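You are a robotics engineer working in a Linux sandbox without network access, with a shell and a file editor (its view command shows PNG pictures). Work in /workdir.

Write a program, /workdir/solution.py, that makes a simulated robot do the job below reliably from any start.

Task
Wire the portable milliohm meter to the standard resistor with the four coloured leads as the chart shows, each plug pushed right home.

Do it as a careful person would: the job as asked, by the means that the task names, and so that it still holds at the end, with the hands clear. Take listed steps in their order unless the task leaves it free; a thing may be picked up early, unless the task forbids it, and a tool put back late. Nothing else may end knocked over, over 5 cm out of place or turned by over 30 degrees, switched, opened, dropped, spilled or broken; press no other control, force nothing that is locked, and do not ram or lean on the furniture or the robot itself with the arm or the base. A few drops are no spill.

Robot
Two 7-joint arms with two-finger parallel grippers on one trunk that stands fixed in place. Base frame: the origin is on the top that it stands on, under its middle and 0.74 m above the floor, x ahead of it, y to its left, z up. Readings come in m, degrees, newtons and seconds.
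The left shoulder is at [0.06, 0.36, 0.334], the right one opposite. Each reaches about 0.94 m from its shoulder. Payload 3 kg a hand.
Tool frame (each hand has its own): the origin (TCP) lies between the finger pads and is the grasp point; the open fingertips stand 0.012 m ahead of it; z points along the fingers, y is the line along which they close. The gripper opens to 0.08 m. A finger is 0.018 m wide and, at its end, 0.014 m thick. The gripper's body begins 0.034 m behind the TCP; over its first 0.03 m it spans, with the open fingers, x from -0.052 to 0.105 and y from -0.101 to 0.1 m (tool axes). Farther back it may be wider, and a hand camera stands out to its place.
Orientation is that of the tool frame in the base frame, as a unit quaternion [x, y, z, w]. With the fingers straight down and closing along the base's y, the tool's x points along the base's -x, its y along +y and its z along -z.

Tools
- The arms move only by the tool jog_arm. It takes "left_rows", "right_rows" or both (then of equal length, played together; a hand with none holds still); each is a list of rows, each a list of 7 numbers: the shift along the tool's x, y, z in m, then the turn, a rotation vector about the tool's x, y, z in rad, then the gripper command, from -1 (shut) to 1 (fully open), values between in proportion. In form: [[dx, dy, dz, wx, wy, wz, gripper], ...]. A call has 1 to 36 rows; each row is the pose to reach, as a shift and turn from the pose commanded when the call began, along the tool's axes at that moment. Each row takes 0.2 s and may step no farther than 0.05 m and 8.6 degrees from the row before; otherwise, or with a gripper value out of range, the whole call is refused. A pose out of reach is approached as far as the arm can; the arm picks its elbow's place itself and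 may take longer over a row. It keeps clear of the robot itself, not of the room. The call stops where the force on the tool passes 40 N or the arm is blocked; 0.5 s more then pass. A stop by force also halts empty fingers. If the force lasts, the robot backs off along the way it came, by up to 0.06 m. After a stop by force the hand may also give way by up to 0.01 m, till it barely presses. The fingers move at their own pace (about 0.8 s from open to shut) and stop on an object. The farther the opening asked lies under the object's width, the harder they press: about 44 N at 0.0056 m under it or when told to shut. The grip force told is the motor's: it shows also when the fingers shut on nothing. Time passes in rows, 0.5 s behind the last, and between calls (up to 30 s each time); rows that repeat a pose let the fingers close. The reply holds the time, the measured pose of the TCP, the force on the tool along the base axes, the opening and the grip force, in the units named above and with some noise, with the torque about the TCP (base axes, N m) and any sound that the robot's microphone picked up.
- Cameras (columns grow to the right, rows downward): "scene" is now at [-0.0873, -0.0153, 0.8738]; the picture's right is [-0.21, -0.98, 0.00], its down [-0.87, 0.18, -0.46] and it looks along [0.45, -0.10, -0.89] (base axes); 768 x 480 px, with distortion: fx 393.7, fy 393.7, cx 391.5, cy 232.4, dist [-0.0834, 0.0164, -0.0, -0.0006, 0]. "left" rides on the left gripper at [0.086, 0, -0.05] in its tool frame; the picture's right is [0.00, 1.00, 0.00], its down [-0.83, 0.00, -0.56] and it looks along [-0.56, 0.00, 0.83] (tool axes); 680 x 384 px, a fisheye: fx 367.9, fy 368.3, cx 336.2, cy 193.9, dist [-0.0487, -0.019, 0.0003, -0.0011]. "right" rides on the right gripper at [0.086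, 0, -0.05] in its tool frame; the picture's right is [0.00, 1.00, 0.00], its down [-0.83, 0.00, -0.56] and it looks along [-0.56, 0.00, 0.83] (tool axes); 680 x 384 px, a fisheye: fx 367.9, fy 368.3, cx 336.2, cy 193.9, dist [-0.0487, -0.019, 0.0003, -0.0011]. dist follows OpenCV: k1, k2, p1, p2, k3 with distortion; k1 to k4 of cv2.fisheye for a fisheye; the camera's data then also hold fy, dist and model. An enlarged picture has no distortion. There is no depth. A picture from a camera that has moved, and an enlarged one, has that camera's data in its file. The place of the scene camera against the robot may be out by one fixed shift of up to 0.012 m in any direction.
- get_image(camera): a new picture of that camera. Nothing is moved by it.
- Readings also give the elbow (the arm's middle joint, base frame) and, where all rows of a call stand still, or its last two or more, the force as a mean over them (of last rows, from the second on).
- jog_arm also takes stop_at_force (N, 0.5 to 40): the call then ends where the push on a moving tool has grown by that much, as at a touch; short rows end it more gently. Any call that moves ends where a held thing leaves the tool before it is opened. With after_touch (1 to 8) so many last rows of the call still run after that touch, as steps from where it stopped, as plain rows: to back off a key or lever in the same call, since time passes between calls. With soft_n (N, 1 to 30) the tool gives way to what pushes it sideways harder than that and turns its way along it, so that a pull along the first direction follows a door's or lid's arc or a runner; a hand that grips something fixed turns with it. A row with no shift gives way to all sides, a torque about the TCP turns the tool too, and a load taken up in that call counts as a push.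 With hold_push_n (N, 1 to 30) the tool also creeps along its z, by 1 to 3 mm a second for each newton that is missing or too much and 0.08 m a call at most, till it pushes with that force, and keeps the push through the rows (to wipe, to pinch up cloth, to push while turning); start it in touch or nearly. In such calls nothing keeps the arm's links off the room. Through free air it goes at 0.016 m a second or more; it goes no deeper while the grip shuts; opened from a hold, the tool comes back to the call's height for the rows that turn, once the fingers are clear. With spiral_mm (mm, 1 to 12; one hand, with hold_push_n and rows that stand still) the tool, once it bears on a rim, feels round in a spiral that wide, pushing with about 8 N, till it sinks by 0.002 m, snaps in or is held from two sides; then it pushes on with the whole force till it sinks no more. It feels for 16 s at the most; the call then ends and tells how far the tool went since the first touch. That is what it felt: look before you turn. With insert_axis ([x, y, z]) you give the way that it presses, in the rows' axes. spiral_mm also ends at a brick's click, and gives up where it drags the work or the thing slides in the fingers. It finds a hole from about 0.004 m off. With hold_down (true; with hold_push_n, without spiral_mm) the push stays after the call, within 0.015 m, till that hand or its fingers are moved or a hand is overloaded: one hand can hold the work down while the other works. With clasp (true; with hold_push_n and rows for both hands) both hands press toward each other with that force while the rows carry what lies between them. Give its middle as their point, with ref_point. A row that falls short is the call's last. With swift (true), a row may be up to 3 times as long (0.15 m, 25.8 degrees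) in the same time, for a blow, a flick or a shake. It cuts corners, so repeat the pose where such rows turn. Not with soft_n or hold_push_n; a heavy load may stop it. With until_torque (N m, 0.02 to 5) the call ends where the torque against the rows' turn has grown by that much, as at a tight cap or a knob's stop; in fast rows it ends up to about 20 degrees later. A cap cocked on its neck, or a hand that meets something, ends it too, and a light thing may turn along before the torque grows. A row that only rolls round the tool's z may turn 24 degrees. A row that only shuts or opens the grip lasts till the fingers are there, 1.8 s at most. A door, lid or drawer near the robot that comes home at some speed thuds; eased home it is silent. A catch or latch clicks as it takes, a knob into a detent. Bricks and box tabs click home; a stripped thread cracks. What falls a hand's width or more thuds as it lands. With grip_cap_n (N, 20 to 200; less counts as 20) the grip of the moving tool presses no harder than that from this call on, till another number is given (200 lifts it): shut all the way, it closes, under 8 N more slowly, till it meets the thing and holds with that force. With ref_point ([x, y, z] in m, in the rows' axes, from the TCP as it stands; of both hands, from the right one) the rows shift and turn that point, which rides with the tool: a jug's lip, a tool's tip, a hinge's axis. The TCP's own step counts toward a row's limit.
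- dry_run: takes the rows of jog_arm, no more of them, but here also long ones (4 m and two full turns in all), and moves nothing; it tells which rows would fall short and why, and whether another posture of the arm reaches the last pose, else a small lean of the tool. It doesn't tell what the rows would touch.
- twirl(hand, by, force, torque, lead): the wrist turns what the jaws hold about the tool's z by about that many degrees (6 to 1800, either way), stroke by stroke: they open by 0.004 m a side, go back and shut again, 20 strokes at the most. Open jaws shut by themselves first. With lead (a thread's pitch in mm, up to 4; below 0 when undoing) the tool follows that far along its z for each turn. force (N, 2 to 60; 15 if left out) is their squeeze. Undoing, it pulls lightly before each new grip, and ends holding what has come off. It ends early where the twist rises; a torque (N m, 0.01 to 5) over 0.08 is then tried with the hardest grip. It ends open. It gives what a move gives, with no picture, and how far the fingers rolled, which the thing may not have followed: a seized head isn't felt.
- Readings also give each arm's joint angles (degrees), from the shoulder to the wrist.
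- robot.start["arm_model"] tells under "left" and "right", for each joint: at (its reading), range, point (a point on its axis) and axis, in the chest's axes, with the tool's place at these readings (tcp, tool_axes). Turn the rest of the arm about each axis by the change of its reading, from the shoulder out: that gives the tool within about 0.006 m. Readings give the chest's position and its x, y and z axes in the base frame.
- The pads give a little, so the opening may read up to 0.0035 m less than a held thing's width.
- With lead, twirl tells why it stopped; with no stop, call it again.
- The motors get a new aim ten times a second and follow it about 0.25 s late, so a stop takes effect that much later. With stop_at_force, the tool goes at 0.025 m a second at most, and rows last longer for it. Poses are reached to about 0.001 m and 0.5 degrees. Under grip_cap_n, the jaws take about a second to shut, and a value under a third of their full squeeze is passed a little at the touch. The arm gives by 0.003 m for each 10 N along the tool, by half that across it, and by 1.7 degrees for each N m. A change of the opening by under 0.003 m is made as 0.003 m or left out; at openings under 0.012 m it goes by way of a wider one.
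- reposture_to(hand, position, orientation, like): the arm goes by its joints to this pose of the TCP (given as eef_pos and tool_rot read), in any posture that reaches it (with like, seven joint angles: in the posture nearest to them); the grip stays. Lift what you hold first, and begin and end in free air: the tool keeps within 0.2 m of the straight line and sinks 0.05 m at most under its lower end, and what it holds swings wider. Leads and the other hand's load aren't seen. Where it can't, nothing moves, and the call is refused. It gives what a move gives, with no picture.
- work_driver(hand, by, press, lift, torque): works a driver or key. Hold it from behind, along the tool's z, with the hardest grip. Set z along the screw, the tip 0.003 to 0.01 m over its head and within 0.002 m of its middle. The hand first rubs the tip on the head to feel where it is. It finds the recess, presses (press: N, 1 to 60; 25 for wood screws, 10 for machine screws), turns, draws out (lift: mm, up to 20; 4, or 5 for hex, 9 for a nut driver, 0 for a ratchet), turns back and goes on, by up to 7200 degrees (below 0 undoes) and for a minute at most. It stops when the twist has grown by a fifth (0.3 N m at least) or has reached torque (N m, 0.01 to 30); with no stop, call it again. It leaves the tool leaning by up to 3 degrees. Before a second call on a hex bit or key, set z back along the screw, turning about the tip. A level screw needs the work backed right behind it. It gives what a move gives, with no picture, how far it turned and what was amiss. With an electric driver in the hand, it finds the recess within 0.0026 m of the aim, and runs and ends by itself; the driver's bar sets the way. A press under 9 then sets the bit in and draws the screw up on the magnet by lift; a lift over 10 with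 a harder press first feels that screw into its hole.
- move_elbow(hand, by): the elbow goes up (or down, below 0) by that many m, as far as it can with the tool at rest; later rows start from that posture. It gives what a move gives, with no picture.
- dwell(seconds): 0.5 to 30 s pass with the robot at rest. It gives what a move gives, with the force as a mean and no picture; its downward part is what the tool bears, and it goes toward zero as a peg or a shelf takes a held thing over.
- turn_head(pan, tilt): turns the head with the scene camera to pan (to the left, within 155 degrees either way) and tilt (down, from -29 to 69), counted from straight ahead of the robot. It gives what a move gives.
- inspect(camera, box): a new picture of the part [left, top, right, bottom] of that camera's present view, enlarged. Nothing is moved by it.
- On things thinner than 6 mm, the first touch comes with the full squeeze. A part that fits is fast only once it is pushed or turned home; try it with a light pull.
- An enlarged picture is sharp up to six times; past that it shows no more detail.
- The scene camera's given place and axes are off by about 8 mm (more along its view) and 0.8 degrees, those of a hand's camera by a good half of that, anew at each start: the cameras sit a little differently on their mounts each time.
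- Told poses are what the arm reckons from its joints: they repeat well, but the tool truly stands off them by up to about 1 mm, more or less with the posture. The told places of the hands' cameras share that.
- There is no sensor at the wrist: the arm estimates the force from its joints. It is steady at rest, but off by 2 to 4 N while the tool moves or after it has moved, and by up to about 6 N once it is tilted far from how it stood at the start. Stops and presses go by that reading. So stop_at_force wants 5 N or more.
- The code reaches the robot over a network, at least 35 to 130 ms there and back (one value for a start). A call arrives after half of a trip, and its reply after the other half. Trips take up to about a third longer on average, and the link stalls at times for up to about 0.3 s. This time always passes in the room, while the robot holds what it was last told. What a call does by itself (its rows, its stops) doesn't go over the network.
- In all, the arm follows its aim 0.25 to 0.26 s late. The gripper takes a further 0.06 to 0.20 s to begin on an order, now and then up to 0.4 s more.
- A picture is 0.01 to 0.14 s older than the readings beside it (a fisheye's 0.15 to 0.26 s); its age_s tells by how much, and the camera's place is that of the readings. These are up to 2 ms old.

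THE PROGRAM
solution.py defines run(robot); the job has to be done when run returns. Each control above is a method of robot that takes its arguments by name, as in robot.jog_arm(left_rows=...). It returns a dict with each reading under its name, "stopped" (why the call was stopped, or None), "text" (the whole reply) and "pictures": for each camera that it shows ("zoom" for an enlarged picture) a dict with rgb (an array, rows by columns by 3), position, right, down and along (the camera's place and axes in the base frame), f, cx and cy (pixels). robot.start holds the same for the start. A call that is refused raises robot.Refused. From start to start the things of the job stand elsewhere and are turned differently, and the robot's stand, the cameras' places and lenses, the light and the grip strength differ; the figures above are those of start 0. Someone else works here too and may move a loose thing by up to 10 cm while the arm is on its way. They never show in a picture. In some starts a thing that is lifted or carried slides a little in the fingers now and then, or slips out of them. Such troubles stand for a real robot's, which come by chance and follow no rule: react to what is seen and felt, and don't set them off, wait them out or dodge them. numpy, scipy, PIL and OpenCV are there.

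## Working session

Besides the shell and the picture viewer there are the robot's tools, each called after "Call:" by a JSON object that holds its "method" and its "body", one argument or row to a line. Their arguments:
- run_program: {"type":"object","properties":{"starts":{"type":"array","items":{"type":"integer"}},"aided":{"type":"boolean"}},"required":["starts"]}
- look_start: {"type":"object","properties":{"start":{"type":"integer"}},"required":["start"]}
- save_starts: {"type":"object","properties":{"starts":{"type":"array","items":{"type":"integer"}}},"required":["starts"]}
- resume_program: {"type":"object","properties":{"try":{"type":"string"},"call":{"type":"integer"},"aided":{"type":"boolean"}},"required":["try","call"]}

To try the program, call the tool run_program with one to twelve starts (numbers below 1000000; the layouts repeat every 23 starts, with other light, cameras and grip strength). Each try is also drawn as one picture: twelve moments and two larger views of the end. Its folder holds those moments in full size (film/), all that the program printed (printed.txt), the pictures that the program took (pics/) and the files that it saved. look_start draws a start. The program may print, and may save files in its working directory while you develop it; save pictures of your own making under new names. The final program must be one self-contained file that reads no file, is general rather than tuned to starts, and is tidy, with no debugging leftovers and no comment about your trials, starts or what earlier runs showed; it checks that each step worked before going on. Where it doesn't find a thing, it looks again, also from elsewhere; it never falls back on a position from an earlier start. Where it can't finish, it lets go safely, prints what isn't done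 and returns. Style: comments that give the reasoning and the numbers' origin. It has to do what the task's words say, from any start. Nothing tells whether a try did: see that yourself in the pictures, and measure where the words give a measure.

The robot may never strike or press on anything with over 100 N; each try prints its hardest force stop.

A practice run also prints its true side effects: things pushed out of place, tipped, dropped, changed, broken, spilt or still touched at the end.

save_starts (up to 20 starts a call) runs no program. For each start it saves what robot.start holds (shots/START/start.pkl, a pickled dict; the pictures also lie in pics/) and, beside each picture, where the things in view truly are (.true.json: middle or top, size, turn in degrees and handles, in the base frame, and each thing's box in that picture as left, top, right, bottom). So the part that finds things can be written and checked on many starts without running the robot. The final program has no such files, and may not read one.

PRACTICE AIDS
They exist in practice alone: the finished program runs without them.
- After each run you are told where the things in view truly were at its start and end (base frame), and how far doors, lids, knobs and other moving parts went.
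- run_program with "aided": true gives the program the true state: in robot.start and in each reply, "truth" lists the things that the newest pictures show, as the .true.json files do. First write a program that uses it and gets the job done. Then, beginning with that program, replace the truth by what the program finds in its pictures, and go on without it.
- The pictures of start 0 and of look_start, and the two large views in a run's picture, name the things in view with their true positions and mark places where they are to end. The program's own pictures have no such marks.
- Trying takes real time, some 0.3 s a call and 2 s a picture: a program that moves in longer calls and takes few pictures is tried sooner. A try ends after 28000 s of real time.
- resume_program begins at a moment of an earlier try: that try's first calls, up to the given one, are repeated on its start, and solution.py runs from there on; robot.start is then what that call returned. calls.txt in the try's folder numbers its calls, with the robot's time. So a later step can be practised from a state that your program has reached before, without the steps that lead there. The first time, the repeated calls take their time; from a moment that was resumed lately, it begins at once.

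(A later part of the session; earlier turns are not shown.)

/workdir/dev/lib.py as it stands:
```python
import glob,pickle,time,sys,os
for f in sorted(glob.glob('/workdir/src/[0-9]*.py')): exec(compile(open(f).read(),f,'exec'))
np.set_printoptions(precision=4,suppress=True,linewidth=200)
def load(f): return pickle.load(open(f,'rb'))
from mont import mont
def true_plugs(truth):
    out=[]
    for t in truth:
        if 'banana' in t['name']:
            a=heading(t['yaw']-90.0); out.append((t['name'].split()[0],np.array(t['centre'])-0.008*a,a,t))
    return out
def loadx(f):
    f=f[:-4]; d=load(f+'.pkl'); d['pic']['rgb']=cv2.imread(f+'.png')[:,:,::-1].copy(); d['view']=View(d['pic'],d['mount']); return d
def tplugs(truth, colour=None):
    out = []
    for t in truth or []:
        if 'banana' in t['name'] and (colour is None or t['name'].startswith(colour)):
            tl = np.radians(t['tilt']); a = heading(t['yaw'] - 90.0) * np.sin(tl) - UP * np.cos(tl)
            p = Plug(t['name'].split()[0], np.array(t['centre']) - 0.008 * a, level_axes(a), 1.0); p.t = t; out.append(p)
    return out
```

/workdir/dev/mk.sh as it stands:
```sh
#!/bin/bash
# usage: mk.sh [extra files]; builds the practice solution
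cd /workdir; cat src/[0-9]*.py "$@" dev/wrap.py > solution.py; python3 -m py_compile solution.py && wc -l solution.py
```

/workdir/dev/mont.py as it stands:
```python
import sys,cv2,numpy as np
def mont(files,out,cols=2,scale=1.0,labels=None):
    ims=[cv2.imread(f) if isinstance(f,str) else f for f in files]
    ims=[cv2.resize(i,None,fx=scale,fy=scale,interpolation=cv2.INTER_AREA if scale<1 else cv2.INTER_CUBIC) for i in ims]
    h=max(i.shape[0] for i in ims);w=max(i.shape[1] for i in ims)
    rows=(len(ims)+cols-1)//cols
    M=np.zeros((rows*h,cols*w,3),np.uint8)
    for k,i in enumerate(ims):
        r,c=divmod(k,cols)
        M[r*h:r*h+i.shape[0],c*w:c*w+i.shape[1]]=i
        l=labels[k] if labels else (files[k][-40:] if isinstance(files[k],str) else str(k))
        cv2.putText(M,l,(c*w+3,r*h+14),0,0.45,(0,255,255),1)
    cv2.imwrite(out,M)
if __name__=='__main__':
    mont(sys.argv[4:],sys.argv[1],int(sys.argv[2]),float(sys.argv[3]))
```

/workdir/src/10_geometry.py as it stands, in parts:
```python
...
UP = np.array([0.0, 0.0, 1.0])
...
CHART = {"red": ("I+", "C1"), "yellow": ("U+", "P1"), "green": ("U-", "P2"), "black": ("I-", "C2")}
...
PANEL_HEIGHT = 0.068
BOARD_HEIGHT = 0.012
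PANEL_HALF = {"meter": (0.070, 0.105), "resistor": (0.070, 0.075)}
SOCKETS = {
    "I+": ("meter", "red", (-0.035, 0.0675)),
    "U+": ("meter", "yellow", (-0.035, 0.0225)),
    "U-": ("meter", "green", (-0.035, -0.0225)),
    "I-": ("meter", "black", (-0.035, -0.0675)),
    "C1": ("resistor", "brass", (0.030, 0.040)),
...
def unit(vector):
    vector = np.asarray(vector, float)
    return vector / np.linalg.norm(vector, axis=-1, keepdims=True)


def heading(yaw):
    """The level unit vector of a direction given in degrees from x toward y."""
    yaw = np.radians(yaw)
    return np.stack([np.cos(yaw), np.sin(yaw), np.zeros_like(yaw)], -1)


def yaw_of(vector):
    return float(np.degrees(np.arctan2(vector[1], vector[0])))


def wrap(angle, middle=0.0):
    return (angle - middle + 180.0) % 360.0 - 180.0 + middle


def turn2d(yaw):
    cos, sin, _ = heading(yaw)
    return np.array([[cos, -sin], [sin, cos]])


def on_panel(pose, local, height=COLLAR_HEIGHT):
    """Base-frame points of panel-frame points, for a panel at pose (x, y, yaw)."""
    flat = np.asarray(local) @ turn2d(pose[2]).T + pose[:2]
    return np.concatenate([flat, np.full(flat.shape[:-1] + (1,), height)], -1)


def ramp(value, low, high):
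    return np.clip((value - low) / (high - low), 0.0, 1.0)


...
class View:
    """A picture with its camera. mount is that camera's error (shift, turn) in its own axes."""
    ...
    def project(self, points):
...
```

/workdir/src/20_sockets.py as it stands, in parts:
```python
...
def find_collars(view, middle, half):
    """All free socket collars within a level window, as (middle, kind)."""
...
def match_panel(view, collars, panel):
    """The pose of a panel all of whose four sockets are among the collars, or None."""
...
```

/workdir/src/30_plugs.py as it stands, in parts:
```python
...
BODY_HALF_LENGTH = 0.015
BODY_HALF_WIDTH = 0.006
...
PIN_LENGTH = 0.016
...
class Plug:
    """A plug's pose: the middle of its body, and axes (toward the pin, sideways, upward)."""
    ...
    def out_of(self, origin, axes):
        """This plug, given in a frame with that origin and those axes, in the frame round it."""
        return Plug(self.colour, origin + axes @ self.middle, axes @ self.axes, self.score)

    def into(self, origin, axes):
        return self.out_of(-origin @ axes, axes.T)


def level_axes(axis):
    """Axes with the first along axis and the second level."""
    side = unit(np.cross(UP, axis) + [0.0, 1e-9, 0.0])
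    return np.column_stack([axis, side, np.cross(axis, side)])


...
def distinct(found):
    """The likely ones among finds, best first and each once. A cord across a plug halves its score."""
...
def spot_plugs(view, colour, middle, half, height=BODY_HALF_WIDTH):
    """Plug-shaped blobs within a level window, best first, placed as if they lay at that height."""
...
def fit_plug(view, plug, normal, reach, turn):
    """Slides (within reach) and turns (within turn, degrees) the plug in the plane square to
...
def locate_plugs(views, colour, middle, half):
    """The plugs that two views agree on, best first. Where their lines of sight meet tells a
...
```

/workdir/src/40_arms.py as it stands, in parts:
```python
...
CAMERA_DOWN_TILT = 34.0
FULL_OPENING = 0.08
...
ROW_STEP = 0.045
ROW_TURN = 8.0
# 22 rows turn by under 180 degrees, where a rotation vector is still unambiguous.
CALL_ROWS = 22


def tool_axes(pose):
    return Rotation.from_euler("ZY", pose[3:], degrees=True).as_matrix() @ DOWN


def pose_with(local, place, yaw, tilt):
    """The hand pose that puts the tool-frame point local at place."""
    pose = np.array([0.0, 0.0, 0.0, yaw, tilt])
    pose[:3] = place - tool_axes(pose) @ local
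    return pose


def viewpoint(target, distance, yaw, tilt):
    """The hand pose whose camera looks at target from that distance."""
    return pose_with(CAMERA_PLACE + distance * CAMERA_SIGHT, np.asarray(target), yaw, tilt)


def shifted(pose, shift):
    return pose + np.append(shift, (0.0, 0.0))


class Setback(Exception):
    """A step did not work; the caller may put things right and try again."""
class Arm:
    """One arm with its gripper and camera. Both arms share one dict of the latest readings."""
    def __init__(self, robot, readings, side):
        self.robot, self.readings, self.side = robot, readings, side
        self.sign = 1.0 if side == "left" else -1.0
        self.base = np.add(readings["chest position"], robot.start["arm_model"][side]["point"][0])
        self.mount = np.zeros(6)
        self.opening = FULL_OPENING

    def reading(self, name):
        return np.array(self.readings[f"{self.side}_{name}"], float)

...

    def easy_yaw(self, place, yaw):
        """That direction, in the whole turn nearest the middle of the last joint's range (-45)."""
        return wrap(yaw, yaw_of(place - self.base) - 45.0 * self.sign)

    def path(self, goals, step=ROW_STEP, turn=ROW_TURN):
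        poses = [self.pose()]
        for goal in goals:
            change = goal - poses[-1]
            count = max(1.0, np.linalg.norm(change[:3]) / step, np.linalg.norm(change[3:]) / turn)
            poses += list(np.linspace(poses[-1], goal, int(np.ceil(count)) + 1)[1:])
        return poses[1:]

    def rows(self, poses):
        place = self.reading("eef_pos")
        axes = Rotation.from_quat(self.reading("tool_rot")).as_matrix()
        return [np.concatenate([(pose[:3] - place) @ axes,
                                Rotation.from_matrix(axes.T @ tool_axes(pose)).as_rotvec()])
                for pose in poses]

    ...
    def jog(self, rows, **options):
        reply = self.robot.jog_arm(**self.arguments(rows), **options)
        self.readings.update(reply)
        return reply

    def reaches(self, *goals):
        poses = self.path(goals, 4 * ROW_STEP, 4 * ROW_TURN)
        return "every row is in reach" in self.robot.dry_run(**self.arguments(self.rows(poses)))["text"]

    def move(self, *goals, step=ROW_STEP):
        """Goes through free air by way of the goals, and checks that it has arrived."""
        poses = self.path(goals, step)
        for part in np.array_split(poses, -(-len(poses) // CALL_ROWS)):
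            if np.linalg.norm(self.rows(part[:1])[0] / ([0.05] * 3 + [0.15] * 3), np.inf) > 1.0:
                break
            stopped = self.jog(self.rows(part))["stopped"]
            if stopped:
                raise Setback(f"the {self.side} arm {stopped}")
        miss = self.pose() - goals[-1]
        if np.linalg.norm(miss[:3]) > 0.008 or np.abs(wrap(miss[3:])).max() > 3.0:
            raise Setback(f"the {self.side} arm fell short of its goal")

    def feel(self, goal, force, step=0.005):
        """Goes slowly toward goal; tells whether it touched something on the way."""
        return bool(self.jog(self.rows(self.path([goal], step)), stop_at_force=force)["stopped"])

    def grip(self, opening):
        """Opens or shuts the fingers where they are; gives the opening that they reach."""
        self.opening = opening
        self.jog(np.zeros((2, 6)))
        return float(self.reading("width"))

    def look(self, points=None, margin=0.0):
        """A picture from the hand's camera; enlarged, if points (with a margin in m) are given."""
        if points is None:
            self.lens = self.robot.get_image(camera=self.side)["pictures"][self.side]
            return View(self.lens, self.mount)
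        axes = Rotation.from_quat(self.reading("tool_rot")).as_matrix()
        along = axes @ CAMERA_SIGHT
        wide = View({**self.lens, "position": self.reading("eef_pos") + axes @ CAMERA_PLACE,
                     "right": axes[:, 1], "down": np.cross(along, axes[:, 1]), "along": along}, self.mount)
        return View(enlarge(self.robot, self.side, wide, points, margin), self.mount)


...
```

View /tmp/m.png

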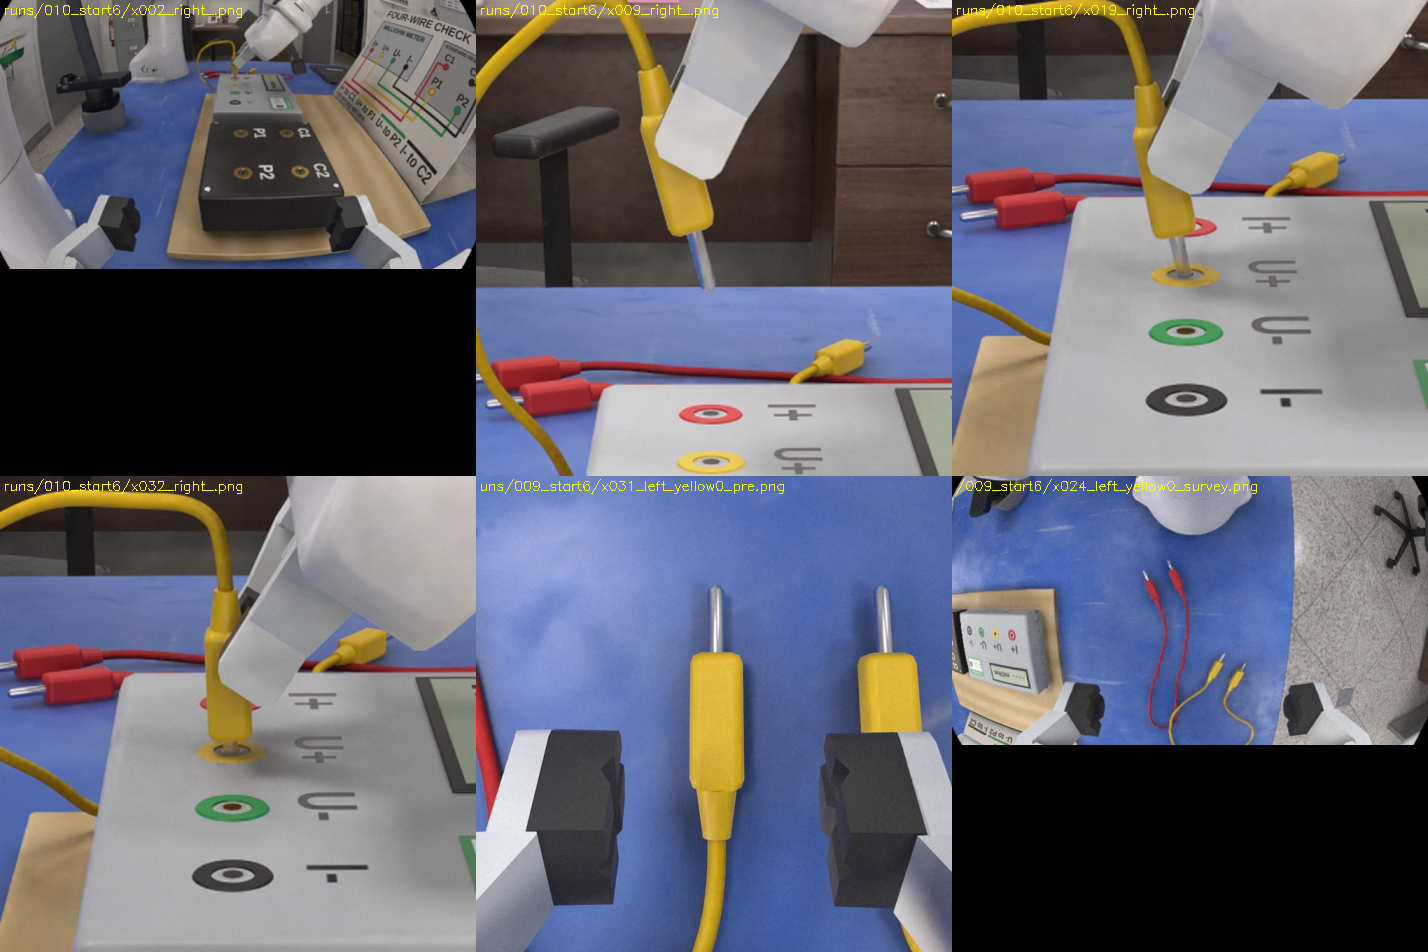

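```bash
cd /workdir && python3 - <<'E'
import re
s=open('src/40_arms.py').read()
s=s.replace('''    def path(self, goals, step=ROW_STEP, turn=ROW_TURN):
''','''    def stretch(self, pose):
        """How far the wrist is from the shoulder in that pose, with the elbow up. The lengths
        are the arm model's: TCP to last joint, its offset from the wrist, and the upper arm."""
        fingers = tool_axes(pose)[:, 2]
        joint = pose[:3] - 0.207 * fingers - self.base
        to_elbow = 0.32 * UP - joint
        return np.linalg.norm(joint + 0.088 * unit(to_elbow - (to_elbow @ fingers) * fingers))

    def roomy(self, pose):
        """That pose, moved away from the shoulder until the elbow is well off its stop."""
        while self.stretch(pose) < EASY_STRETCH:
            pose = shifted(pose, 0.01 * heading(yaw_of(pose[:3] - self.base)))
        return pose

    def path(self, goals, step=ROW_STEP, turn=ROW_TURN):
''')
s=s.replace('''    def feel(self, goal''','''    def swing(self, goal):
        """Takes the empty hand to a high pose by its joints. Over many rows the elbow wanders;
        this puts it back on top."""
        bearing = yaw_of(goal[:3] - 0.207 * tool_axes(goal)[:, 2] - self.base)
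        posture = [-self.sign * bearing, 0.0, 0.0, 135.0, 0.0, 80.0, self.sign * (goal[3] - bearing)]
        try:
            self.readings.update(self.robot.reposture_to(
                hand=self.side, position=goal[:3].tolist(), like=[float(angle) for angle in posture],
                orientation=Rotation.from_matrix(tool_axes(goal)).as_quat().tolist()))
        except self.robot.Refused:
            pass
        if not self.is_at(goal):
            self.move(goal)

    def feel(self, goal''')
s=s.replace('''        miss = self.pose() - goals[-1]
        if np.linalg.norm(miss[:3]) > 0.008 or np.abs(wrap(miss[3:])).max() > 3.0:
            raise''','''        if not self.is_at(goals[-1]):
            raise''')
s=s.replace('''    def easy_yaw(''','''    def is_at(self, goal):
        miss = self.pose() - goal
        return np.linalg.norm(miss[:3]) < 0.008 and np.abs(wrap(miss[3:])).max() < 3.0

    def easy_yaw(''')
s=s.replace('''CALL_ROWS = 22
''','''CALL_ROWS = 22
# Wrist to shoulder (m): the elbow meets its stops at 0.21 and 0.72.
LEAST_STRETCH, EASY_STRETCH, MOST_STRETCH = 0.222, 0.29, 0.69
''')
s=s.replace('''        self.opening = FULL_OPENING

''','''        self.opening = FULL_OPENING
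        self.lens = robot.start["pictures"][side]

''',1)
s=s.replace('''            self.lens = self.robot.get_image(camera=self.side)["pictures"][self.side]
            return View(self.lens, self.mount)
''','''            return View(self.robot.get_image(camera=self.side)["pictures"][self.side], self.mount)
''')
open('src/40_arms.py','w').write(s)
E
cat > src/50_bench.py <<'E'


# ---------------------------------------------------------------------------- bench

# The rest of the kit in the frame of the meter as it was laid out: the board under it, and the
# chart that leans back from the board's far edge.
BOARD_MIDDLE, BOARD_HALF = (0.055, -0.090), (0.160, 0.220)
CHART_MIDDLE, CHART_HALF, CHART_HEIGHT = (0.320, -0.020), (0.097, 0.240), 0.265
SEATED_TOP = PANEL_HEIGHT + 0.042
# With the TCP this high, a held plug passes over the arches of the cords that are plugged in.
TRAVEL_HEIGHT = 0.21


def block(xs, ys, zs):
    """Points at most 15 mm apart that fill a box."""
    ticks = [np.linspace(low, high, 2 + int((high - low) / 0.015)) for low, high in (xs, ys, zs)]
    return np.array(list(itertools.product(*ticks)))


# The hand's bulk in the tool frame: the fingers opened for a plug, the gripper's body, the box
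# behind it, the camera and the wrist.
HULL = np.concatenate([
    block((-0.008, 0.008), (-0.026, 0.026), (-0.034, 0.011)),
    block((-0.022, 0.022), (-0.101, 0.101), (-0.107, -0.035)),
    block((-0.052, -0.022), (-0.030, 0.030), (-0.082, -0.046)),
    block((0.022, 0.0965), (-0.025, 0.025), (-0.083, -0.0503)),
    block((-0.050, 0.050), (-0.050, 0.050), (-0.140, -0.110)),
    block((-0.070, 0.070), (-0.060, 0.060), (-0.260, -0.140))])


class Bench:
    """What stands where on the bench, and which sockets have their plugs."""

    def __init__(self, panels):
        self.panels = dict(panels)
        self.kit = panels["meter"]
        self.seated = set()

    def socket(self, name):
        return on_panel(self.panels[SOCKETS[name][0]], SOCKETS[name][2])

    def beside_board(self, sign, distance):
        """The y of a line that far from the board's left (sign 1) or right edge; 0 gives its middle."""
        return on_panel(self.kit, BOARD_MIDDLE)[1] + sign * (BOARD_HALF[1] + distance)

    def height(self, points, margin=0.0, loose=()):
        """The top of whatever stands within margin of these points; loose are plugs lying about."""
        def local(pose):
            return (points[..., :2] - pose[:2]) @ turn2d(pose[2])

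        def within(flat, half):
            return np.all(np.abs(flat) < np.add(half, margin), -1)

        on_chart = local(self.kit) - CHART_MIDDLE
        slope = ramp(on_chart[..., 0] + margin, -CHART_HALF[0], CHART_HALF[0] - 0.01)
        tops = [BOARD_HEIGHT * within(local(self.kit) - BOARD_MIDDLE, BOARD_HALF),
                CHART_HEIGHT * slope * within(on_chart, CHART_HALF)]
        tops += [PANEL_HEIGHT * within(local(pose), PANEL_HALF[name]) for name, pose in self.panels.items()]
        tops += [SEATED_TOP * within(points[..., :2] - self.socket(name)[:2], BODY_HALF_WIDTH)
                 for name in self.seated]
        tops += [(plug.middle[2] + BODY_HALF_WIDTH)
                 * within(local([*plug.middle[:2], yaw_of(plug.axis)]), (BODY_HALF_LENGTH, BODY_HALF_WIDTH))
                 for plug in loose]
        return np.max(tops, 0)

    def clearance(self, pose, margin, loose=()):
        """How far the hand could sink from that pose."""
        points = pose[:3] + HULL @ tool_axes(pose).T
        return float(np.min(points[:, 2] - self.height(points, margin, loose)))

    def aloft(self, arm, pose):
        """The pose over this one in which the hand is free to travel."""
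        pose = arm.roomy(shifted(pose, max(TRAVEL_HEIGHT - pose[2], 0.0) * UP))
        return shifted(pose, max(0.03 - self.clearance(pose, 0.02), 0.0) * UP)

    def travel(self, arm, *goals):
        """Lifts the hand and takes it over the goals in turn."""
        poses = [arm.pose(), *arm.path(goals, 3 * ROW_STEP, 3 * ROW_TURN)]
        arm.move(*[self.aloft(arm, pose) for pose in poses])
E
cat > src/60_job.py <<'E'


# ---------------------------------------------------------------------------- the job

# The hand works from behind a socket, so the resistor's front row (yellow, green) comes first.
ORDER = ("yellow", "green", "black", "red")
# A plug lying flat is taken with the hand leaning over its cord. It then points 40 degrees off the
# fingers, and stands upright once the hand leans that much the other way.
GRASP_TILT = 50.0
GRASP_BACK = 0.013
GRASP_OPENING = 0.024
# Where the pads bear on a held plug (tool frame); it turns about this point when it slips.
PAD_CONTACT = np.array([-0.004, 0.0, 0.007])
LEAD_LENGTH = 0.47


def pitch_of(held):
    """The angle between a held plug and the fingers."""
    return float(np.degrees(np.arctan2(held.axis[0], held.axis[2])))


def turned_in_hand(held, angle):
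    turn = Rotation.from_euler("y", angle, degrees=True).as_matrix()
    return held.out_of(PAD_CONTACT - turn @ PAD_CONTACT, turn)


class Job:
    def __init__(self, robot):
        self.robot = robot
        readings = dict(robot.start)
        self.arms = [Arm(robot, readings, side) for side in ("left", "right")]
        self.bench = None
        self.sides = {}
        self.failed_grasps = []

    def other(self, arm):
        return self.arms[arm is self.arms[0]]

    def nearest_arm(self, place):
        return self.arms[int(place[1] < self.bench.beside_board(0, 0.0))]

    def rest(self, arm, bearing=25.0):
        pose = np.array([*(arm.base + 0.36 * heading(arm.sign * bearing)), arm.sign * bearing, 20.0])
        if not arm.is_at(pose):
            arm.swing(pose)

    # ------------------------------------------------------------------------ getting to know the kit

    def prepare(self):
        for arm in self.arms:
            # The hands start as low as the chart's top, and a swing may dip by 5 cm.
            arm.move(shifted(arm.pose(), max(0.35 - arm.pose()[2], 0.0) * UP))
            self.rest(arm)
        found = [self.calibrate(arm) for arm in self.arms]
        self.bench = Bench({name: (found[0][name] + found[1][name]) / 2 for name in PANEL_HALF})

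    def find_kit(self, arm):
        for x, y in ((0.32, -0.10), (0.28, -0.22), (0.36, 0.05), (0.45, -0.10), (0.30, 0.20)):
            arm.swing(viewpoint([x, y, PANEL_HEIGHT], 0.33, 0.0, CAMERA_DOWN_TILT))
            view = arm.look()
            collars = find_collars(view, (x, y), (0.18, 0.36))
            panels = {name: match_panel(view, collars, name) for name in PANEL_HALF}
            if all(pose is not None for pose in panels.values()):
                return view, Bench(panels)
        raise Setback("the meter and the resistor were not found")

    def calibrate(self, arm):
        view, bench = self.find_kit(arm)
        middle = np.mean([bench.socket(name) for name in SOCKETS], 0)
        views = [view]
        for pose in (viewpoint(middle, 0.24, -90.0 * arm.sign, 20.0),
                     viewpoint(middle, 0.20, -180.0 * arm.sign, 0.0),
                     np.array([*(middle + (0.06, 0.0, 0.13)), -180.0 * arm.sign, -39.0])):
            arm.move(arm.roomy(pose))
            views.append(arm.look())
        bench.travel(arm, shifted(arm.pose(), 0.12 * UP))
        self.rest(arm)
        sightings = []
        for view in views:
            pairs = [(name, view.project(place)) for place, _ in find_collars(view, middle, (0.09, 0.22))
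                     for name in SOCKETS if np.linalg.norm(place - bench.socket(name)) < 0.021]
            if pairs:
                sightings.append((view.picture, *zip(*pairs)))
        arm.mount, panels, miss = calibrate(sightings, bench.panels)
        print("CAL", arm.mount, panels, miss, [len(s[1]) for s in sightings])
        return panels

    def check_kit(self, arm):
        middle = np.mean([self.bench.socket(name) for name in SOCKETS], 0)
        self.rest(self.other(arm))
        arm.swing(viewpoint(middle, 0.33, 0.0, CAMERA_DOWN_TILT + 10.0))
        for panel, pose in self.bench.panels.items():
            view = arm.look(on_panel(pose, (0.0, 0.0)), 0.12)

    # ------------------------------------------------------------------------ taking up a plug

    def survey(self, sign):
        """Three views of the bench to the left of the board (sign 1), to its right, or of the kit (0)."""
        arm = self.arms[sign < 0]
        middle = np.array([0.29, self.bench.beside_board(sign, 0.2), 0.0])
        self.rest(self.other(arm))
        arm.opening = FULL_OPENING
        poses = [viewpoint(middle + shift, 0.42, 0.0, tilt)
                 for shift, tilt in (((0.05, 0.0, 0.0), 52.0), ((0.0, 0.07, 0.0), 42.0), ((0.0, -0.07, 0.0), 42.0))]
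        arm.swing(poses[0])
        views = [arm.look()]
        for pose in poses[1:]:
            arm.move(pose)
            views.append(arm.look())
        return views, middle

    def loose_plugs(self, views, colour, middle):
        plugs = distinct([plug for pair in itertools.combinations(views, 2)
                          for plug in locate_plugs(pair, colour, middle, (0.27, 0.33))])
        return [plug for plug in plugs
                if all(np.linalg.norm((plug.middle - self.bench.socket(name))[:2]) > 0.02 for name in self.bench.seated)]

    def grasp_pose(self, arm, plug, skew, tilt):
        place = plug.middle - GRASP_BACK * plug.axis
        # The fingers' lowest corner (12 mm ahead of the TCP, 9 mm aside) stays 1.5 mm off the top.
        place[2] = self.bench.height(plug.middle) + heading(tilt) @ (0.012, 0.009, 0.0) + 0.0015
        return np.array([*place, arm.easy_yaw(place, yaw_of(-plug.axis) + skew), tilt])

    def grasp_options(self, plugs, colour):
        options = []
        for plug, arm, skew, tilt in itertools.product(
                [plug for plug in plugs if plug.colour == colour], self.arms, (0, -12, 12, -24, 24), (GRASP_TILT, 43.0)):
            pose = self.grasp_pose(arm, plug, skew, tilt)
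            stretch = arm.stretch(shifted(pose, 0.04 * UP))
            others = [other for other in plugs if other is not plug]
            lying = abs(plug.middle[2] - BODY_HALF_WIDTH - self.bench.height(plug.middle)) < 0.009
            if lying and LEAST_STRETCH < stretch < MOST_STRETCH and self.bench.clearance(pose, 0.003, others) > 0.001:
                failures = sum(np.linalg.norm(place - plug.middle) < 0.02 for place in self.failed_grasps)
                cost = (abs(skew) / 10 + (GRASP_TILT - tilt) / 7 + 30 * max(0.26 - stretch, 0.0)
                        + 2 * (arm is not self.nearest_arm(plug.middle)) + 3 * (1 - plug.score) + 4 * failures)
                options.append((cost, plug, arm, skew, tilt))
        return sorted(options, key=lambda option: option[0])

    def pick(self, colour):
        for sign in sorted((1, -1, 0), key=lambda sign: sign != self.sides.get(colour)):
            views, middle = self.survey(sign)
            plugs = [plug for any_colour in CHART for plug in self.loose_plugs(views, any_colour, middle)]
            print("SURVEY", sign, [(p.colour, p.middle.round(4), round(yaw_of(-p.axis)), round(p.score, 2)) for p in plugs])
            for plug in plugs:
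                self.sides[plug.colour] = sign
            for cost, plug, arm, skew, tilt in self.grasp_options(plugs, colour):
                print("OPTION", cost, plug.middle, arm.side, skew, tilt)
                pose = self.grasp_pose(arm, plug, skew, tilt)
                self.rest(self.other(arm), 25.0 if arm is self.nearest_arm(plug.middle) else 75.0)
                arm.opening = GRASP_OPENING + 0.006
                self.bench.travel(arm, pose)
                if arm.reaches(shifted(pose, 0.04 * UP), pose):
                    self.failed_grasps.append(plug.middle)
                    held = self.grasp(arm, plug, skew, tilt)
                    self.failed_grasps.clear()
                    return arm, held
            if any(plug.colour == colour for plug in plugs):
                break
        raise Setback(f"no {colour} plug could be reached")

    def grasp(self, arm, plug, skew, tilt):
        arm.move(shifted(self.grasp_pose(arm, plug, skew, tilt), 0.04 * UP))
        level = self.bench.height(plug.middle) + BODY_HALF_WIDTH
        view = arm.look(plug.middle, 0.05)
        found = [near for near in spot_plugs(view, plug.colour, plug.middle, (0.04, 0.04), level)
                 if np.linalg.norm(near.middle - plug.middle) < 0.015 and near.axis @ plug.axis > 0.9]
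        if not found:
            raise Setback(f"the {plug.colour} plug is no longer where it was seen")
        plug = fit_plug(view, found[0], UP, 0.005, 12.0)
        print("PRE", plug.middle, yaw_of(-plug.axis), plug.score)
        pose = self.grasp_pose(arm, plug, skew, tilt)
        arm.opening = GRASP_OPENING
        arm.move(shifted(pose, 0.018 * UP))
        arm.feel(pose, 8.0)
        if arm.pose()[2] > pose[2] + 0.0035:
            raise Setback(f"something is in the way at the {plug.colour} plug")
        if not 0.0098 < arm.grip(0.0) < 0.0125:
            arm.grip(GRASP_OPENING)
            raise Setback(f"the fingers did not close on the {plug.colour} plug alone")
        now = arm.pose()
        axis = -heading(now[3])
        middle = np.array([*(pose[:3] + GRASP_BACK * axis)[:2], level])
        held = Plug(plug.colour, middle, level_axes(axis)).into(now[:3], tool_axes(now))
        return Plug(plug.colour, held.middle * (1, 0, 1), held.axes)

    # ------------------------------------------------------------------------ carrying

    def parking(self, sign):
        return np.array([0.42, self.bench.beside_board(sign, 0.16), 0.0])

    def lay_out_lead(self, arm, socket):
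        spot = self.parking(self.nearest_arm(socket).sign)
        inward = unit((socket - spot) * (1, 1, 0))
        yaw = -160.0 * arm.sign
        self.bench.travel(arm, np.array([*(spot + 0.56 * UP), yaw, 0.0]))
        self.robot.get_image(camera="scene")
        return [np.array([*(spot + 0.06 * inward + 0.45 * UP), yaw, -10.0]),
                np.array([socket[0], socket[1], 0.35, yaw, -40.0])]

    def watch_post(self, watcher, target):
        backdrop = self.bench.beside_board(-watcher.sign, 0.24)
        tilt = 90.0 + CAMERA_DOWN_TILT - np.degrees(np.arctan2(target[2], abs(backdrop - target[1])))
        for slant, distance in sorted(itertools.product((0, 10, 20, 30), (0.30, 0.38, 0.46)),
                                      key=lambda pair: pair[0] + 150 * pair[1]):
            pose = viewpoint(target, distance, watcher.sign * (90.0 - slant), tilt)
            if watcher.stretch(pose) > 0.27 and self.bench.clearance(pose, 0.02) > 0.03:
                break
        return pose

    def post_watcher(self, watcher, post):
        if not watcher.is_at(post):
            watcher.opening = FULL_OPENING
            watcher.swing(watcher.roomy(shifted(post, 0.08 * UP)))
            watcher.move(post)

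    # ------------------------------------------------------------------------ plugging in

    def measure_held(self, arm, held):
        pose = arm.pose()
        axes = tool_axes(pose)
        guess = turned_in_hand(held, 5.0).out_of(pose[:3], axes)
        view = self.other(arm).look(guess.middle, 0.04)
        seen = fit_plug(view, guess, axes[:, 1], 0.008, 25.0).into(pose[:3], axes)
        turned = turned_in_hand(held, pitch_of(seen) - pitch_of(held))
        print("SEEN", pitch_of(held), pitch_of(seen), seen.score, (seen.middle - turned.middle) @ seen.axes * 1000)
        if seen.score < 0.25:
            return held
        if np.linalg.norm(seen.middle - turned.middle) > 0.0035:
            return seen
        return turned if abs(pitch_of(seen) - pitch_of(held)) > 1.5 else held

    def plug_in(self, arm, held, name, way):
        socket = self.bench.socket(name)
        watcher = self.other(arm)
        post = self.watch_post(watcher, socket + 0.085 * UP)
        facing = arm.easy_yaw(socket, post[3] + 90.0 * watcher.sign)
        yaw = arm.easy_yaw(socket, self.bench.panels[SOCKETS[name][0]][2] + 180.0)
        shown = pose_with(held.middle, socket + 0.085 * UP, facing, -pitch_of(held))
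        self.bench.travel(arm, *way, shown)
        for _ in range(3):
            arm.move(shown)
            self.post_watcher(watcher, post)
            held = self.measure_held(arm, held)
            if not 22.0 < pitch_of(held) < 57.0:
                raise Setback(f"the {held.colour} plug has turned too far in the fingers")
            places = [place for place, _ in find_collars(arm.look(socket, 0.035), socket, (0.025, 0.025))
                      if np.linalg.norm(place - socket) < 0.01]
            print("SOCKET", socket, [(place - socket) * 1000 for place in places])
            socket = places[0] if places else socket
            home = pose_with(held.tip, socket - (PIN_LENGTH + 0.0004) * UP, yaw, -min(pitch_of(held), 51.0))
            arm.move(shifted(home, 0.05 * UP), shifted(home, 0.022 * UP), step=0.012)
            downward = (-UP @ tool_axes(home)).tolist()
            heard = ""
            arm.feel(home, 7.0, 0.003)
            print("LEFT", (arm.pose() - home)[:3] * 1000)
            if arm.pose()[2] > home[2] + 0.011:
                heard = arm.jog(np.zeros((2, 6)), hold_push_n=12, spiral_mm=5, insert_axis=downward)["text"]
                print("LEFT spiral", (arm.pose() - home)[:3] * 1000)
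            if arm.pose()[2] < home[2] + 0.011:
                break
            arm.move(shifted(home, 0.05 * UP))
        else:
            raise Setback(f"the {held.colour} plug did not find socket {name}")
        for _ in range(4):
            before = arm.pose()[2]
            heard += arm.jog(np.zeros((6, 6)), hold_push_n=30, insert_axis=downward)["text"]
            print("LEFT push", (arm.pose() - home)[:3] * 1000)
            if before - arm.pose()[2] < 0.0004:
                break
        arm.jog(arm.rows([shifted(arm.pose(), 0.00021 * max(arm.reading("contact_force")[2] - 3.0, 0.0) * UP)]))
        if "snap" not in heard:
            print("NO SNAP")
        self.bench.seated.add(name)
        self.let_go(arm)
        watcher.look(socket + 0.02 * UP, 0.04)
        self.bench.travel(watcher, shifted(post, 0.08 * UP))

    def let_go(self, arm):
        arm.grip(0.022)
        pose = arm.pose()
        back = shifted(pose, -0.04 * tool_axes(pose)[:, 2])
        arm.move(back, self.bench.aloft(arm, shifted(back, 0.15 * UP)))

    def connect(self, colour):
        free = [name for name in CHART[colour] if name not in self.bench.seated]
        arm, held = self.pick(colour)
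        start = arm.pose()
        name = min(free, key=lambda name: abs(self.bench.socket(name)[1] - start[1]))
        print("=====", colour, name, arm.side)
        socket = self.bench.socket(name)
        if len(free) == 2:
            way = self.lay_out_lead(arm, socket)
        else:
            fixed = self.bench.socket(next(name for name in CHART[colour] if name not in free))
            front = self.bench.kit[0] - 0.14
            way = [np.array([front, y, 0.30, -160.0 * arm.sign, -40.0]) for y in (fixed[1], socket[1])]
        self.plug_in(arm, held, name, way)
        self.check_kit(arm)

    def recover(self):
        for arm in self.arms:
            if arm.opening == 0.0:
                arm.grip(0.022)
            try:
                self.bench.travel(arm, shifted(arm.pose(), 0.05 * UP))
            except Setback as setback:
                print("SETBACK in recover", setback)

    def wire(self):
        for colour in ORDER:
            for _ in range(4):
                if self.bench.seated.issuperset(CHART[colour]):
                    break
                try:
                    self.connect(colour)
                except Setback as setback:
                    print("SETBACK", setback)
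                    self.recover()


def run(robot):
    job = Job(robot)
    job.prepare()
    job.wire()
    for arm in job.arms:
        job.rest(arm)
    print("SEATED", sorted(job.bench.seated))
E
cat > dev/wrap.py <<'E'


# ======================= practice-only wrapper =======================
import pickle, time, traceback, os, sys
np.set_printoptions(precision=4, suppress=True, linewidth=220)
class Spy:
    def __init__(s, robot):
        s.r = robot; s.start = robot.start; s.Refused = robot.Refused; s.n = 0; s.t0 = time.time()
        s.truth = robot.start.get('truth'); s.state = {k: v for k, v in robot.start.items() if k not in ('pictures', 'truth')}
    def __getattr__(s, name):
        def call(**k):
            f = sys._getframe(1); tag = ''
            while f is not None and not tag:
                if isinstance(f.f_locals.get('self'), Job): tag = f.f_code.co_name
                f = f.f_back
            t = time.time()
            try: r = getattr(s.r, name)(**k)
            except s.Refused as e:
                print('REFUSED', name, tag, str(e)[:200], {a: b for a, b in k.items() if 'rows' not in a}); raise
            if name != 'dry_run': s.n += 1
            if 'left_eef_pos' in r: s.state.update({a: b for a, b in r.items() if a not in ('pictures', 'truth')})
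            head = '#%d %s/%s t=%s w=%.0f' % (s.n, tag, name[:4], s.state.get('t'), time.time() - s.t0)
            if name in ('jog_arm', 'reposture_to'):
                for h in ('left', 'right'):
                    if h + '_rows' in k or k.get('hand') == h:
                        ex = [l[:150] for l in r['text'].split('\n') if l.startswith(('heard', 'the ', 'stopped')) or 'short' in l]
                        print(head, h[0], len(k.get(h + '_rows', [])), {a: b for a, b in k.items() if a.endswith(('force', '_n', 'mm'))} or '', r[h + '_eef_pos'], 'F', r[h + '_contact_force'], 'w', r[h + '_width'], 'q', [round(v) for v in r[h + '_joint angles']], ex or '')
            elif name == 'dry_run':
                print(head, r['text'][:160].replace('\n', ' | '))
            elif name in ('get_image', 'inspect'):
                s.truth = r.get('truth')
                p = dict(list(r['pictures'].values())[0])
                f = 'x%03d_%s_%s' % (s.n, k['camera'], tag)
                cv2.imwrite(f + '.png', p['rgb'][:, :, ::-1])
                p.pop('rgb')
                arm = ARMS.get(k['camera']); b = JOBS[0].bench if JOBS else None
                pickle.dump(dict(pic=p, truth=s.truth, state=dict(s.state), mount=arm.mount if arm else np.zeros(6), mounts={h: a.mount for h, a in ARMS.items()}, bench=dict(vars(b)) if b else None), open(f + '.pkl', 'wb'))
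                print(head, f)
                if s.truth and NOW and tag not in ('calibrate', 'find_kit'):
                    print('      T', ' | '.join('%s %d %d' % (t['centre'], wrap(t['yaw'] + 90), t['tilt']) for t in s.truth if t['name'].startswith(NOW[0] + ' ban')))
            else:
                print(head, r.get('stopped'))
            return r
        return call
ARMS = {}; JOBS = []; NOW = []
def _hook(cls, name, before=None, after=None):
    old = getattr(cls, name)
    def new(me, *a, **k):
        if before: before(me, *a)
        out = old(me, *a, **k)
        if after: after(me, *a)
        return out
    setattr(cls, name, new)
_hook(Arm, '__init__', after=lambda me, *a: ARMS.__setitem__(me.side, me))
_hook(Job, '__init__', after=lambda me, *a: JOBS.append(me))
_hook(Job, 'connect', before=lambda me, colour, *a: NOW.insert(0, colour))
_run = run
def run(robot):
    global SPY
    SPY = Spy(robot)
    try:
        _run(SPY)
    except Exception:
        print(traceback.format_exc())
    print('WALL %.0f SIM %s' % (time.time() - SPY.t0, SPY.state.get('t'))); print(' ' * 3000)
E
bash dev/mk.sh; python3 -c "
import pickle
d=pickle.load(open('shots/0/start.pkl','rb'))
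print({k:list(v) for k,v in d['pictures'].items()})"
```

```text
1044 solution.py
{'scene': ['position', 'right', 'down', 'along', 'f', 'cx', 'cy', 'fy', 'dist', 'model', 'age_s', 'rgb'], 'right': ['position', 'right', 'down', 'along', 'f', 'cx', 'cy', 'fy', 'dist', 'model', 'age_s', 'rgb'], 'left': ['position', 'right', 'down', 'along', 'f', 'cx', 'cy', 'fy', 'dist', 'model', 'age_s', 'rgb']}
```

```bash
cd /workdir && cat > dev/t9.py <<'E'
from lib import *
import json,types
for s in range(23):
    T=[]
    for c in ('scene','left','right'):
        for t in json.load(open(f'/workdir/shots/{s}/pics/000_{c}.true.json'))['things']:
            if not any(u['name']==t['name'] and u['centre']==t['centre'] for u in T): T.append(t)
    b=[t['centre'][:2] for t in T if 'kit board' in t['name']]
    if not b: print(s,'no board'); continue
    m=np.array([b[0][0]-0.055,b[0][1]+0.09,0])
    job=Job(types.SimpleNamespace(start=load(f'/workdir/shots/{s}/start.pkl')))
    job.bench=Bench({'meter':m,'resistor':m+[0,-0.21,0]})
    P=tplugs(T); t0=time.time()
    out=[]
    for c in CHART:
        o=job.grasp_options(P,c)
        out.append(f"{c[0]}:{len(o)} "+(f"{o[0][0]:.1f} {o[0][2].side[0]} {o[0][3]} {o[0][4]:.0f}" if o else 'NONE' if any(p.colour==c for p in P) else '-'))
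    print(s,m[:2],' | '.join(out),'%.1f'%(time.time()-t0))
    if s in (0,4,5,10):
        for n in SOCKETS:
            for w in job.arms:
                p=job.watch_post(w,job.bench.socket(n)+0.085*UP); print('    ',n,w.side,p,'%.3f %.3f'%(w.stretch(p),job.bench.clearance(p,0.02)))
E
cd dev && python3 t9.py | cut -c1-150
```

```text
0 [0.317 0.05 ] r:25 0.0 l 0 50 | y:20 0.0 l 0 50 | g:20 0.0 r 0 50 | b:9 0.6 r 0 50 0.1
     I+ left [  0.282    0.4875   0.2007  90.     110.0489] 0.413 0.046
     I+ right [  0.3529  -0.0773   0.21   -70.      97.1101] 0.330 0.050
     U+ left [  0.282    0.3643   0.1868  90.     109.0001] 0.322 0.036
     U+ right [  0.3538  -0.1249   0.1988 -70.     100.1815] 0.334 0.037
     U- left [  0.282    0.3185   0.1929  90.     107.7853] 0.287 0.047
     U- right [  0.3188  -0.1811   0.1897 -80.     102.653 ] 0.281 0.053
     I- left [  0.3191   0.1929   0.1759  80.     106.3631] 0.297 0.035
     I- right [  0.319   -0.2272   0.1822 -80.     104.6779] 0.299 0.049
     C1 left [  0.347    0.0914   0.192   90.     102.0168] 0.272 0.056
     C1 right [  0.347   -0.4112   0.1911 -90.     108.1415] 0.386 0.044
     P1 left [  0.3257   0.0882   0.192   80.     102.0168] 0.285 0.056
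     P1 right [  0.289   -0.4112   0.1911 -90.     108.1415] 0.356 0.044
     C2 left [ 0.347   0.0071  0.2107 90.     96.9178] 0.288 0.053
     C2 right [  0.347   -0.57     0.2004 -90.     110.103 ] 0.506 0.045
     P2 left [ 0.325   0.0039  0.2107 80.     96.9178] 0.298 0.051
     P2 right [  0.289   -0.57     0.2004 -90.     110.103 ] 0.486 0.045
1 no board
2 [0.317 0.05 ] r:20 0.0 l 0 50 | y:4 1.9 l 0 43 | g:20 0.0 r 0 50 | b:0 - 0.1
3 no board
4 [ 0.317 -0.05 ] r:30 0.0 l 0 50 | y:25 0.4 l 0 50 | g:20 0.0 r 0 50 | b:17 0.0 r 0 50 0.1
     I+ left [  0.282    0.3875   0.2007  90.     110.0489] 0.334 0.046
     I+ right [  0.3529  -0.1773   0.21   -70.      97.1101] 0.329 0.050
     U+ left [  0.3327   0.2598   0.1868  80.     109.0001] 0.327 0.036
     U+ right [  0.3185  -0.2343   0.1988 -80.     100.1815] 0.287 0.037
     U- left [  0.3325   0.2141   0.1929  80.     107.7853] 0.307 0.047
     U- right [  0.3188  -0.2811   0.1897 -80.     102.653 ] 0.313 0.053
     I- left [  0.3191   0.0929   0.1759  80.     106.3631] 0.295 0.035
     I- right [  0.282   -0.3304   0.1822 -90.     104.6779] 0.294 0.049
     C1 left [  0.347   -0.0086   0.192   90.     102.0168] 0.308 0.056
     C1 right [  0.347   -0.5112   0.1911 -90.     108.1415] 0.460 0.044
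     P1 left [  0.3257  -0.0118   0.192   80.     102.0168] 0.318 0.056
     P1 right [  0.289   -0.5112   0.1911 -90.     108.1415] 0.436 0.044
     C2 left [ 0.347  -0.0929  0.2107 90.     96.9178] 0.348 0.053
     C2 right [  0.347   -0.67     0.2004 -90.     110.103 ] 0.592 0.045
     P2 left [ 0.289  -0.0929  0.2107 90.     96.9178] 0.313 0.053
     P2 right [  0.289   -0.67     0.2004 -90.     110.103 ] 0.575 0.045
5 [ 0.267 -0.1  ] r:35 0.0 l 0 50 | y:21 2.0 r 0 50 | g:20 0.0 r 0 50 | b:17 0.0 r 0 50 0.1
     I+ left [  0.232    0.3375   0.2007  90.     110.0489] 0.275 0.046
     I+ right [  0.3029  -0.2273   0.21   -70.      97.1101] 0.296 0.050
     U+ left [  0.2827   0.2098   0.1868  80.     109.0001] 0.273 0.036
     U+ right [  0.2685  -0.2843   0.1988 -80.     100.1815] 0.271 0.037
     U- left [  0.3315   0.1509   0.1929  70.     107.7853] 0.329 0.047
     U- right [  0.2688  -0.3311   0.1897 -80.     102.653 ] 0.307 0.053
     I- left [  0.3051   0.0333   0.1759  70.     106.3631] 0.328 0.035
     I- right [  0.232   -0.3804   0.1822 -90.     104.6779] 0.306 0.049
     C1 left [  0.297   -0.0586   0.192   90.     102.0168] 0.303 0.056
     C1 right [  0.297   -0.5612   0.1911 -90.     108.1415] 0.482 0.044
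     P1 left [  0.239   -0.0586   0.192   90.     102.0168] 0.270 0.056
     P1 right [  0.239   -0.5612   0.1911 -90.     108.1415] 0.465 0.044
     C2 left [ 0.297  -0.1429  0.2107 90.     96.9178] 0.357 0.053
     C2 right [  0.297   -0.72     0.2004 -90.     110.103 ] 0.622 0.045
     P2 left [ 0.239  -0.1429  0.2107 90.     96.9178] 0.331 0.053
     P2 right [  0.239   -0.72     0.2004 -90.     110.103 ] 0.611 0.045
6 [0.317 0.   ] r:21 0.0 l 0 50 | y:22 0.0 l 0 50 | g:20 0.0 r 0 50 | b:20 0.0 r 0 50 0.1
7 [ 0.267 -0.1  ] r:23 2.0 r 0 50 | y:22 0.0 l 0 50 | g:20 0.0 r 0 50 | b:19 0.0 r 0 50 0.1
8 no board
9 no board
10 no board
11 [0.317 0.05 ] r:20 0.0 l 0 50 | y:20 0.0 l 0 50 | g:20 0.0 r 0 50 | b:13 0.3 r 0 50 0.1
12 no board
13 no board
14 no board
15 [0.317 0.   ] r:25 0.2 l 0 50 | y:20 0.0 l 0 50 | g:20 0.0 r 0 50 | b:20 0.0 r 0 50 0.1
16 no board
17 no board
18 no board
19 [ 0.267 -0.1  ] r:40 0.0 l 0 50 | y:37 0.0 l 0 50 | g:20 0.0 r 0 50 | b:20 0.0 r 0 50 0.1
20 [0.317 0.05 ] r:31 0.0 l 0 50 | y:20 0.0 l 0 50 | g:0 - | b:20 0.0 r 0 50 0.1
21 [ 0.267 -0.1  ] r:30 0.0 l 0 50 | y:20 0.5 l 0 50 | g:13 0.0 r 0 50 | b:20 0.0 r 0 50 0.1
22 [0.317 0.05 ] r:19 0.0 l 0 50 | y:20 0.0 l 0 50 | g:20 0.0 r 0 50 | b:20 0.0 r 0 50 0.1
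```

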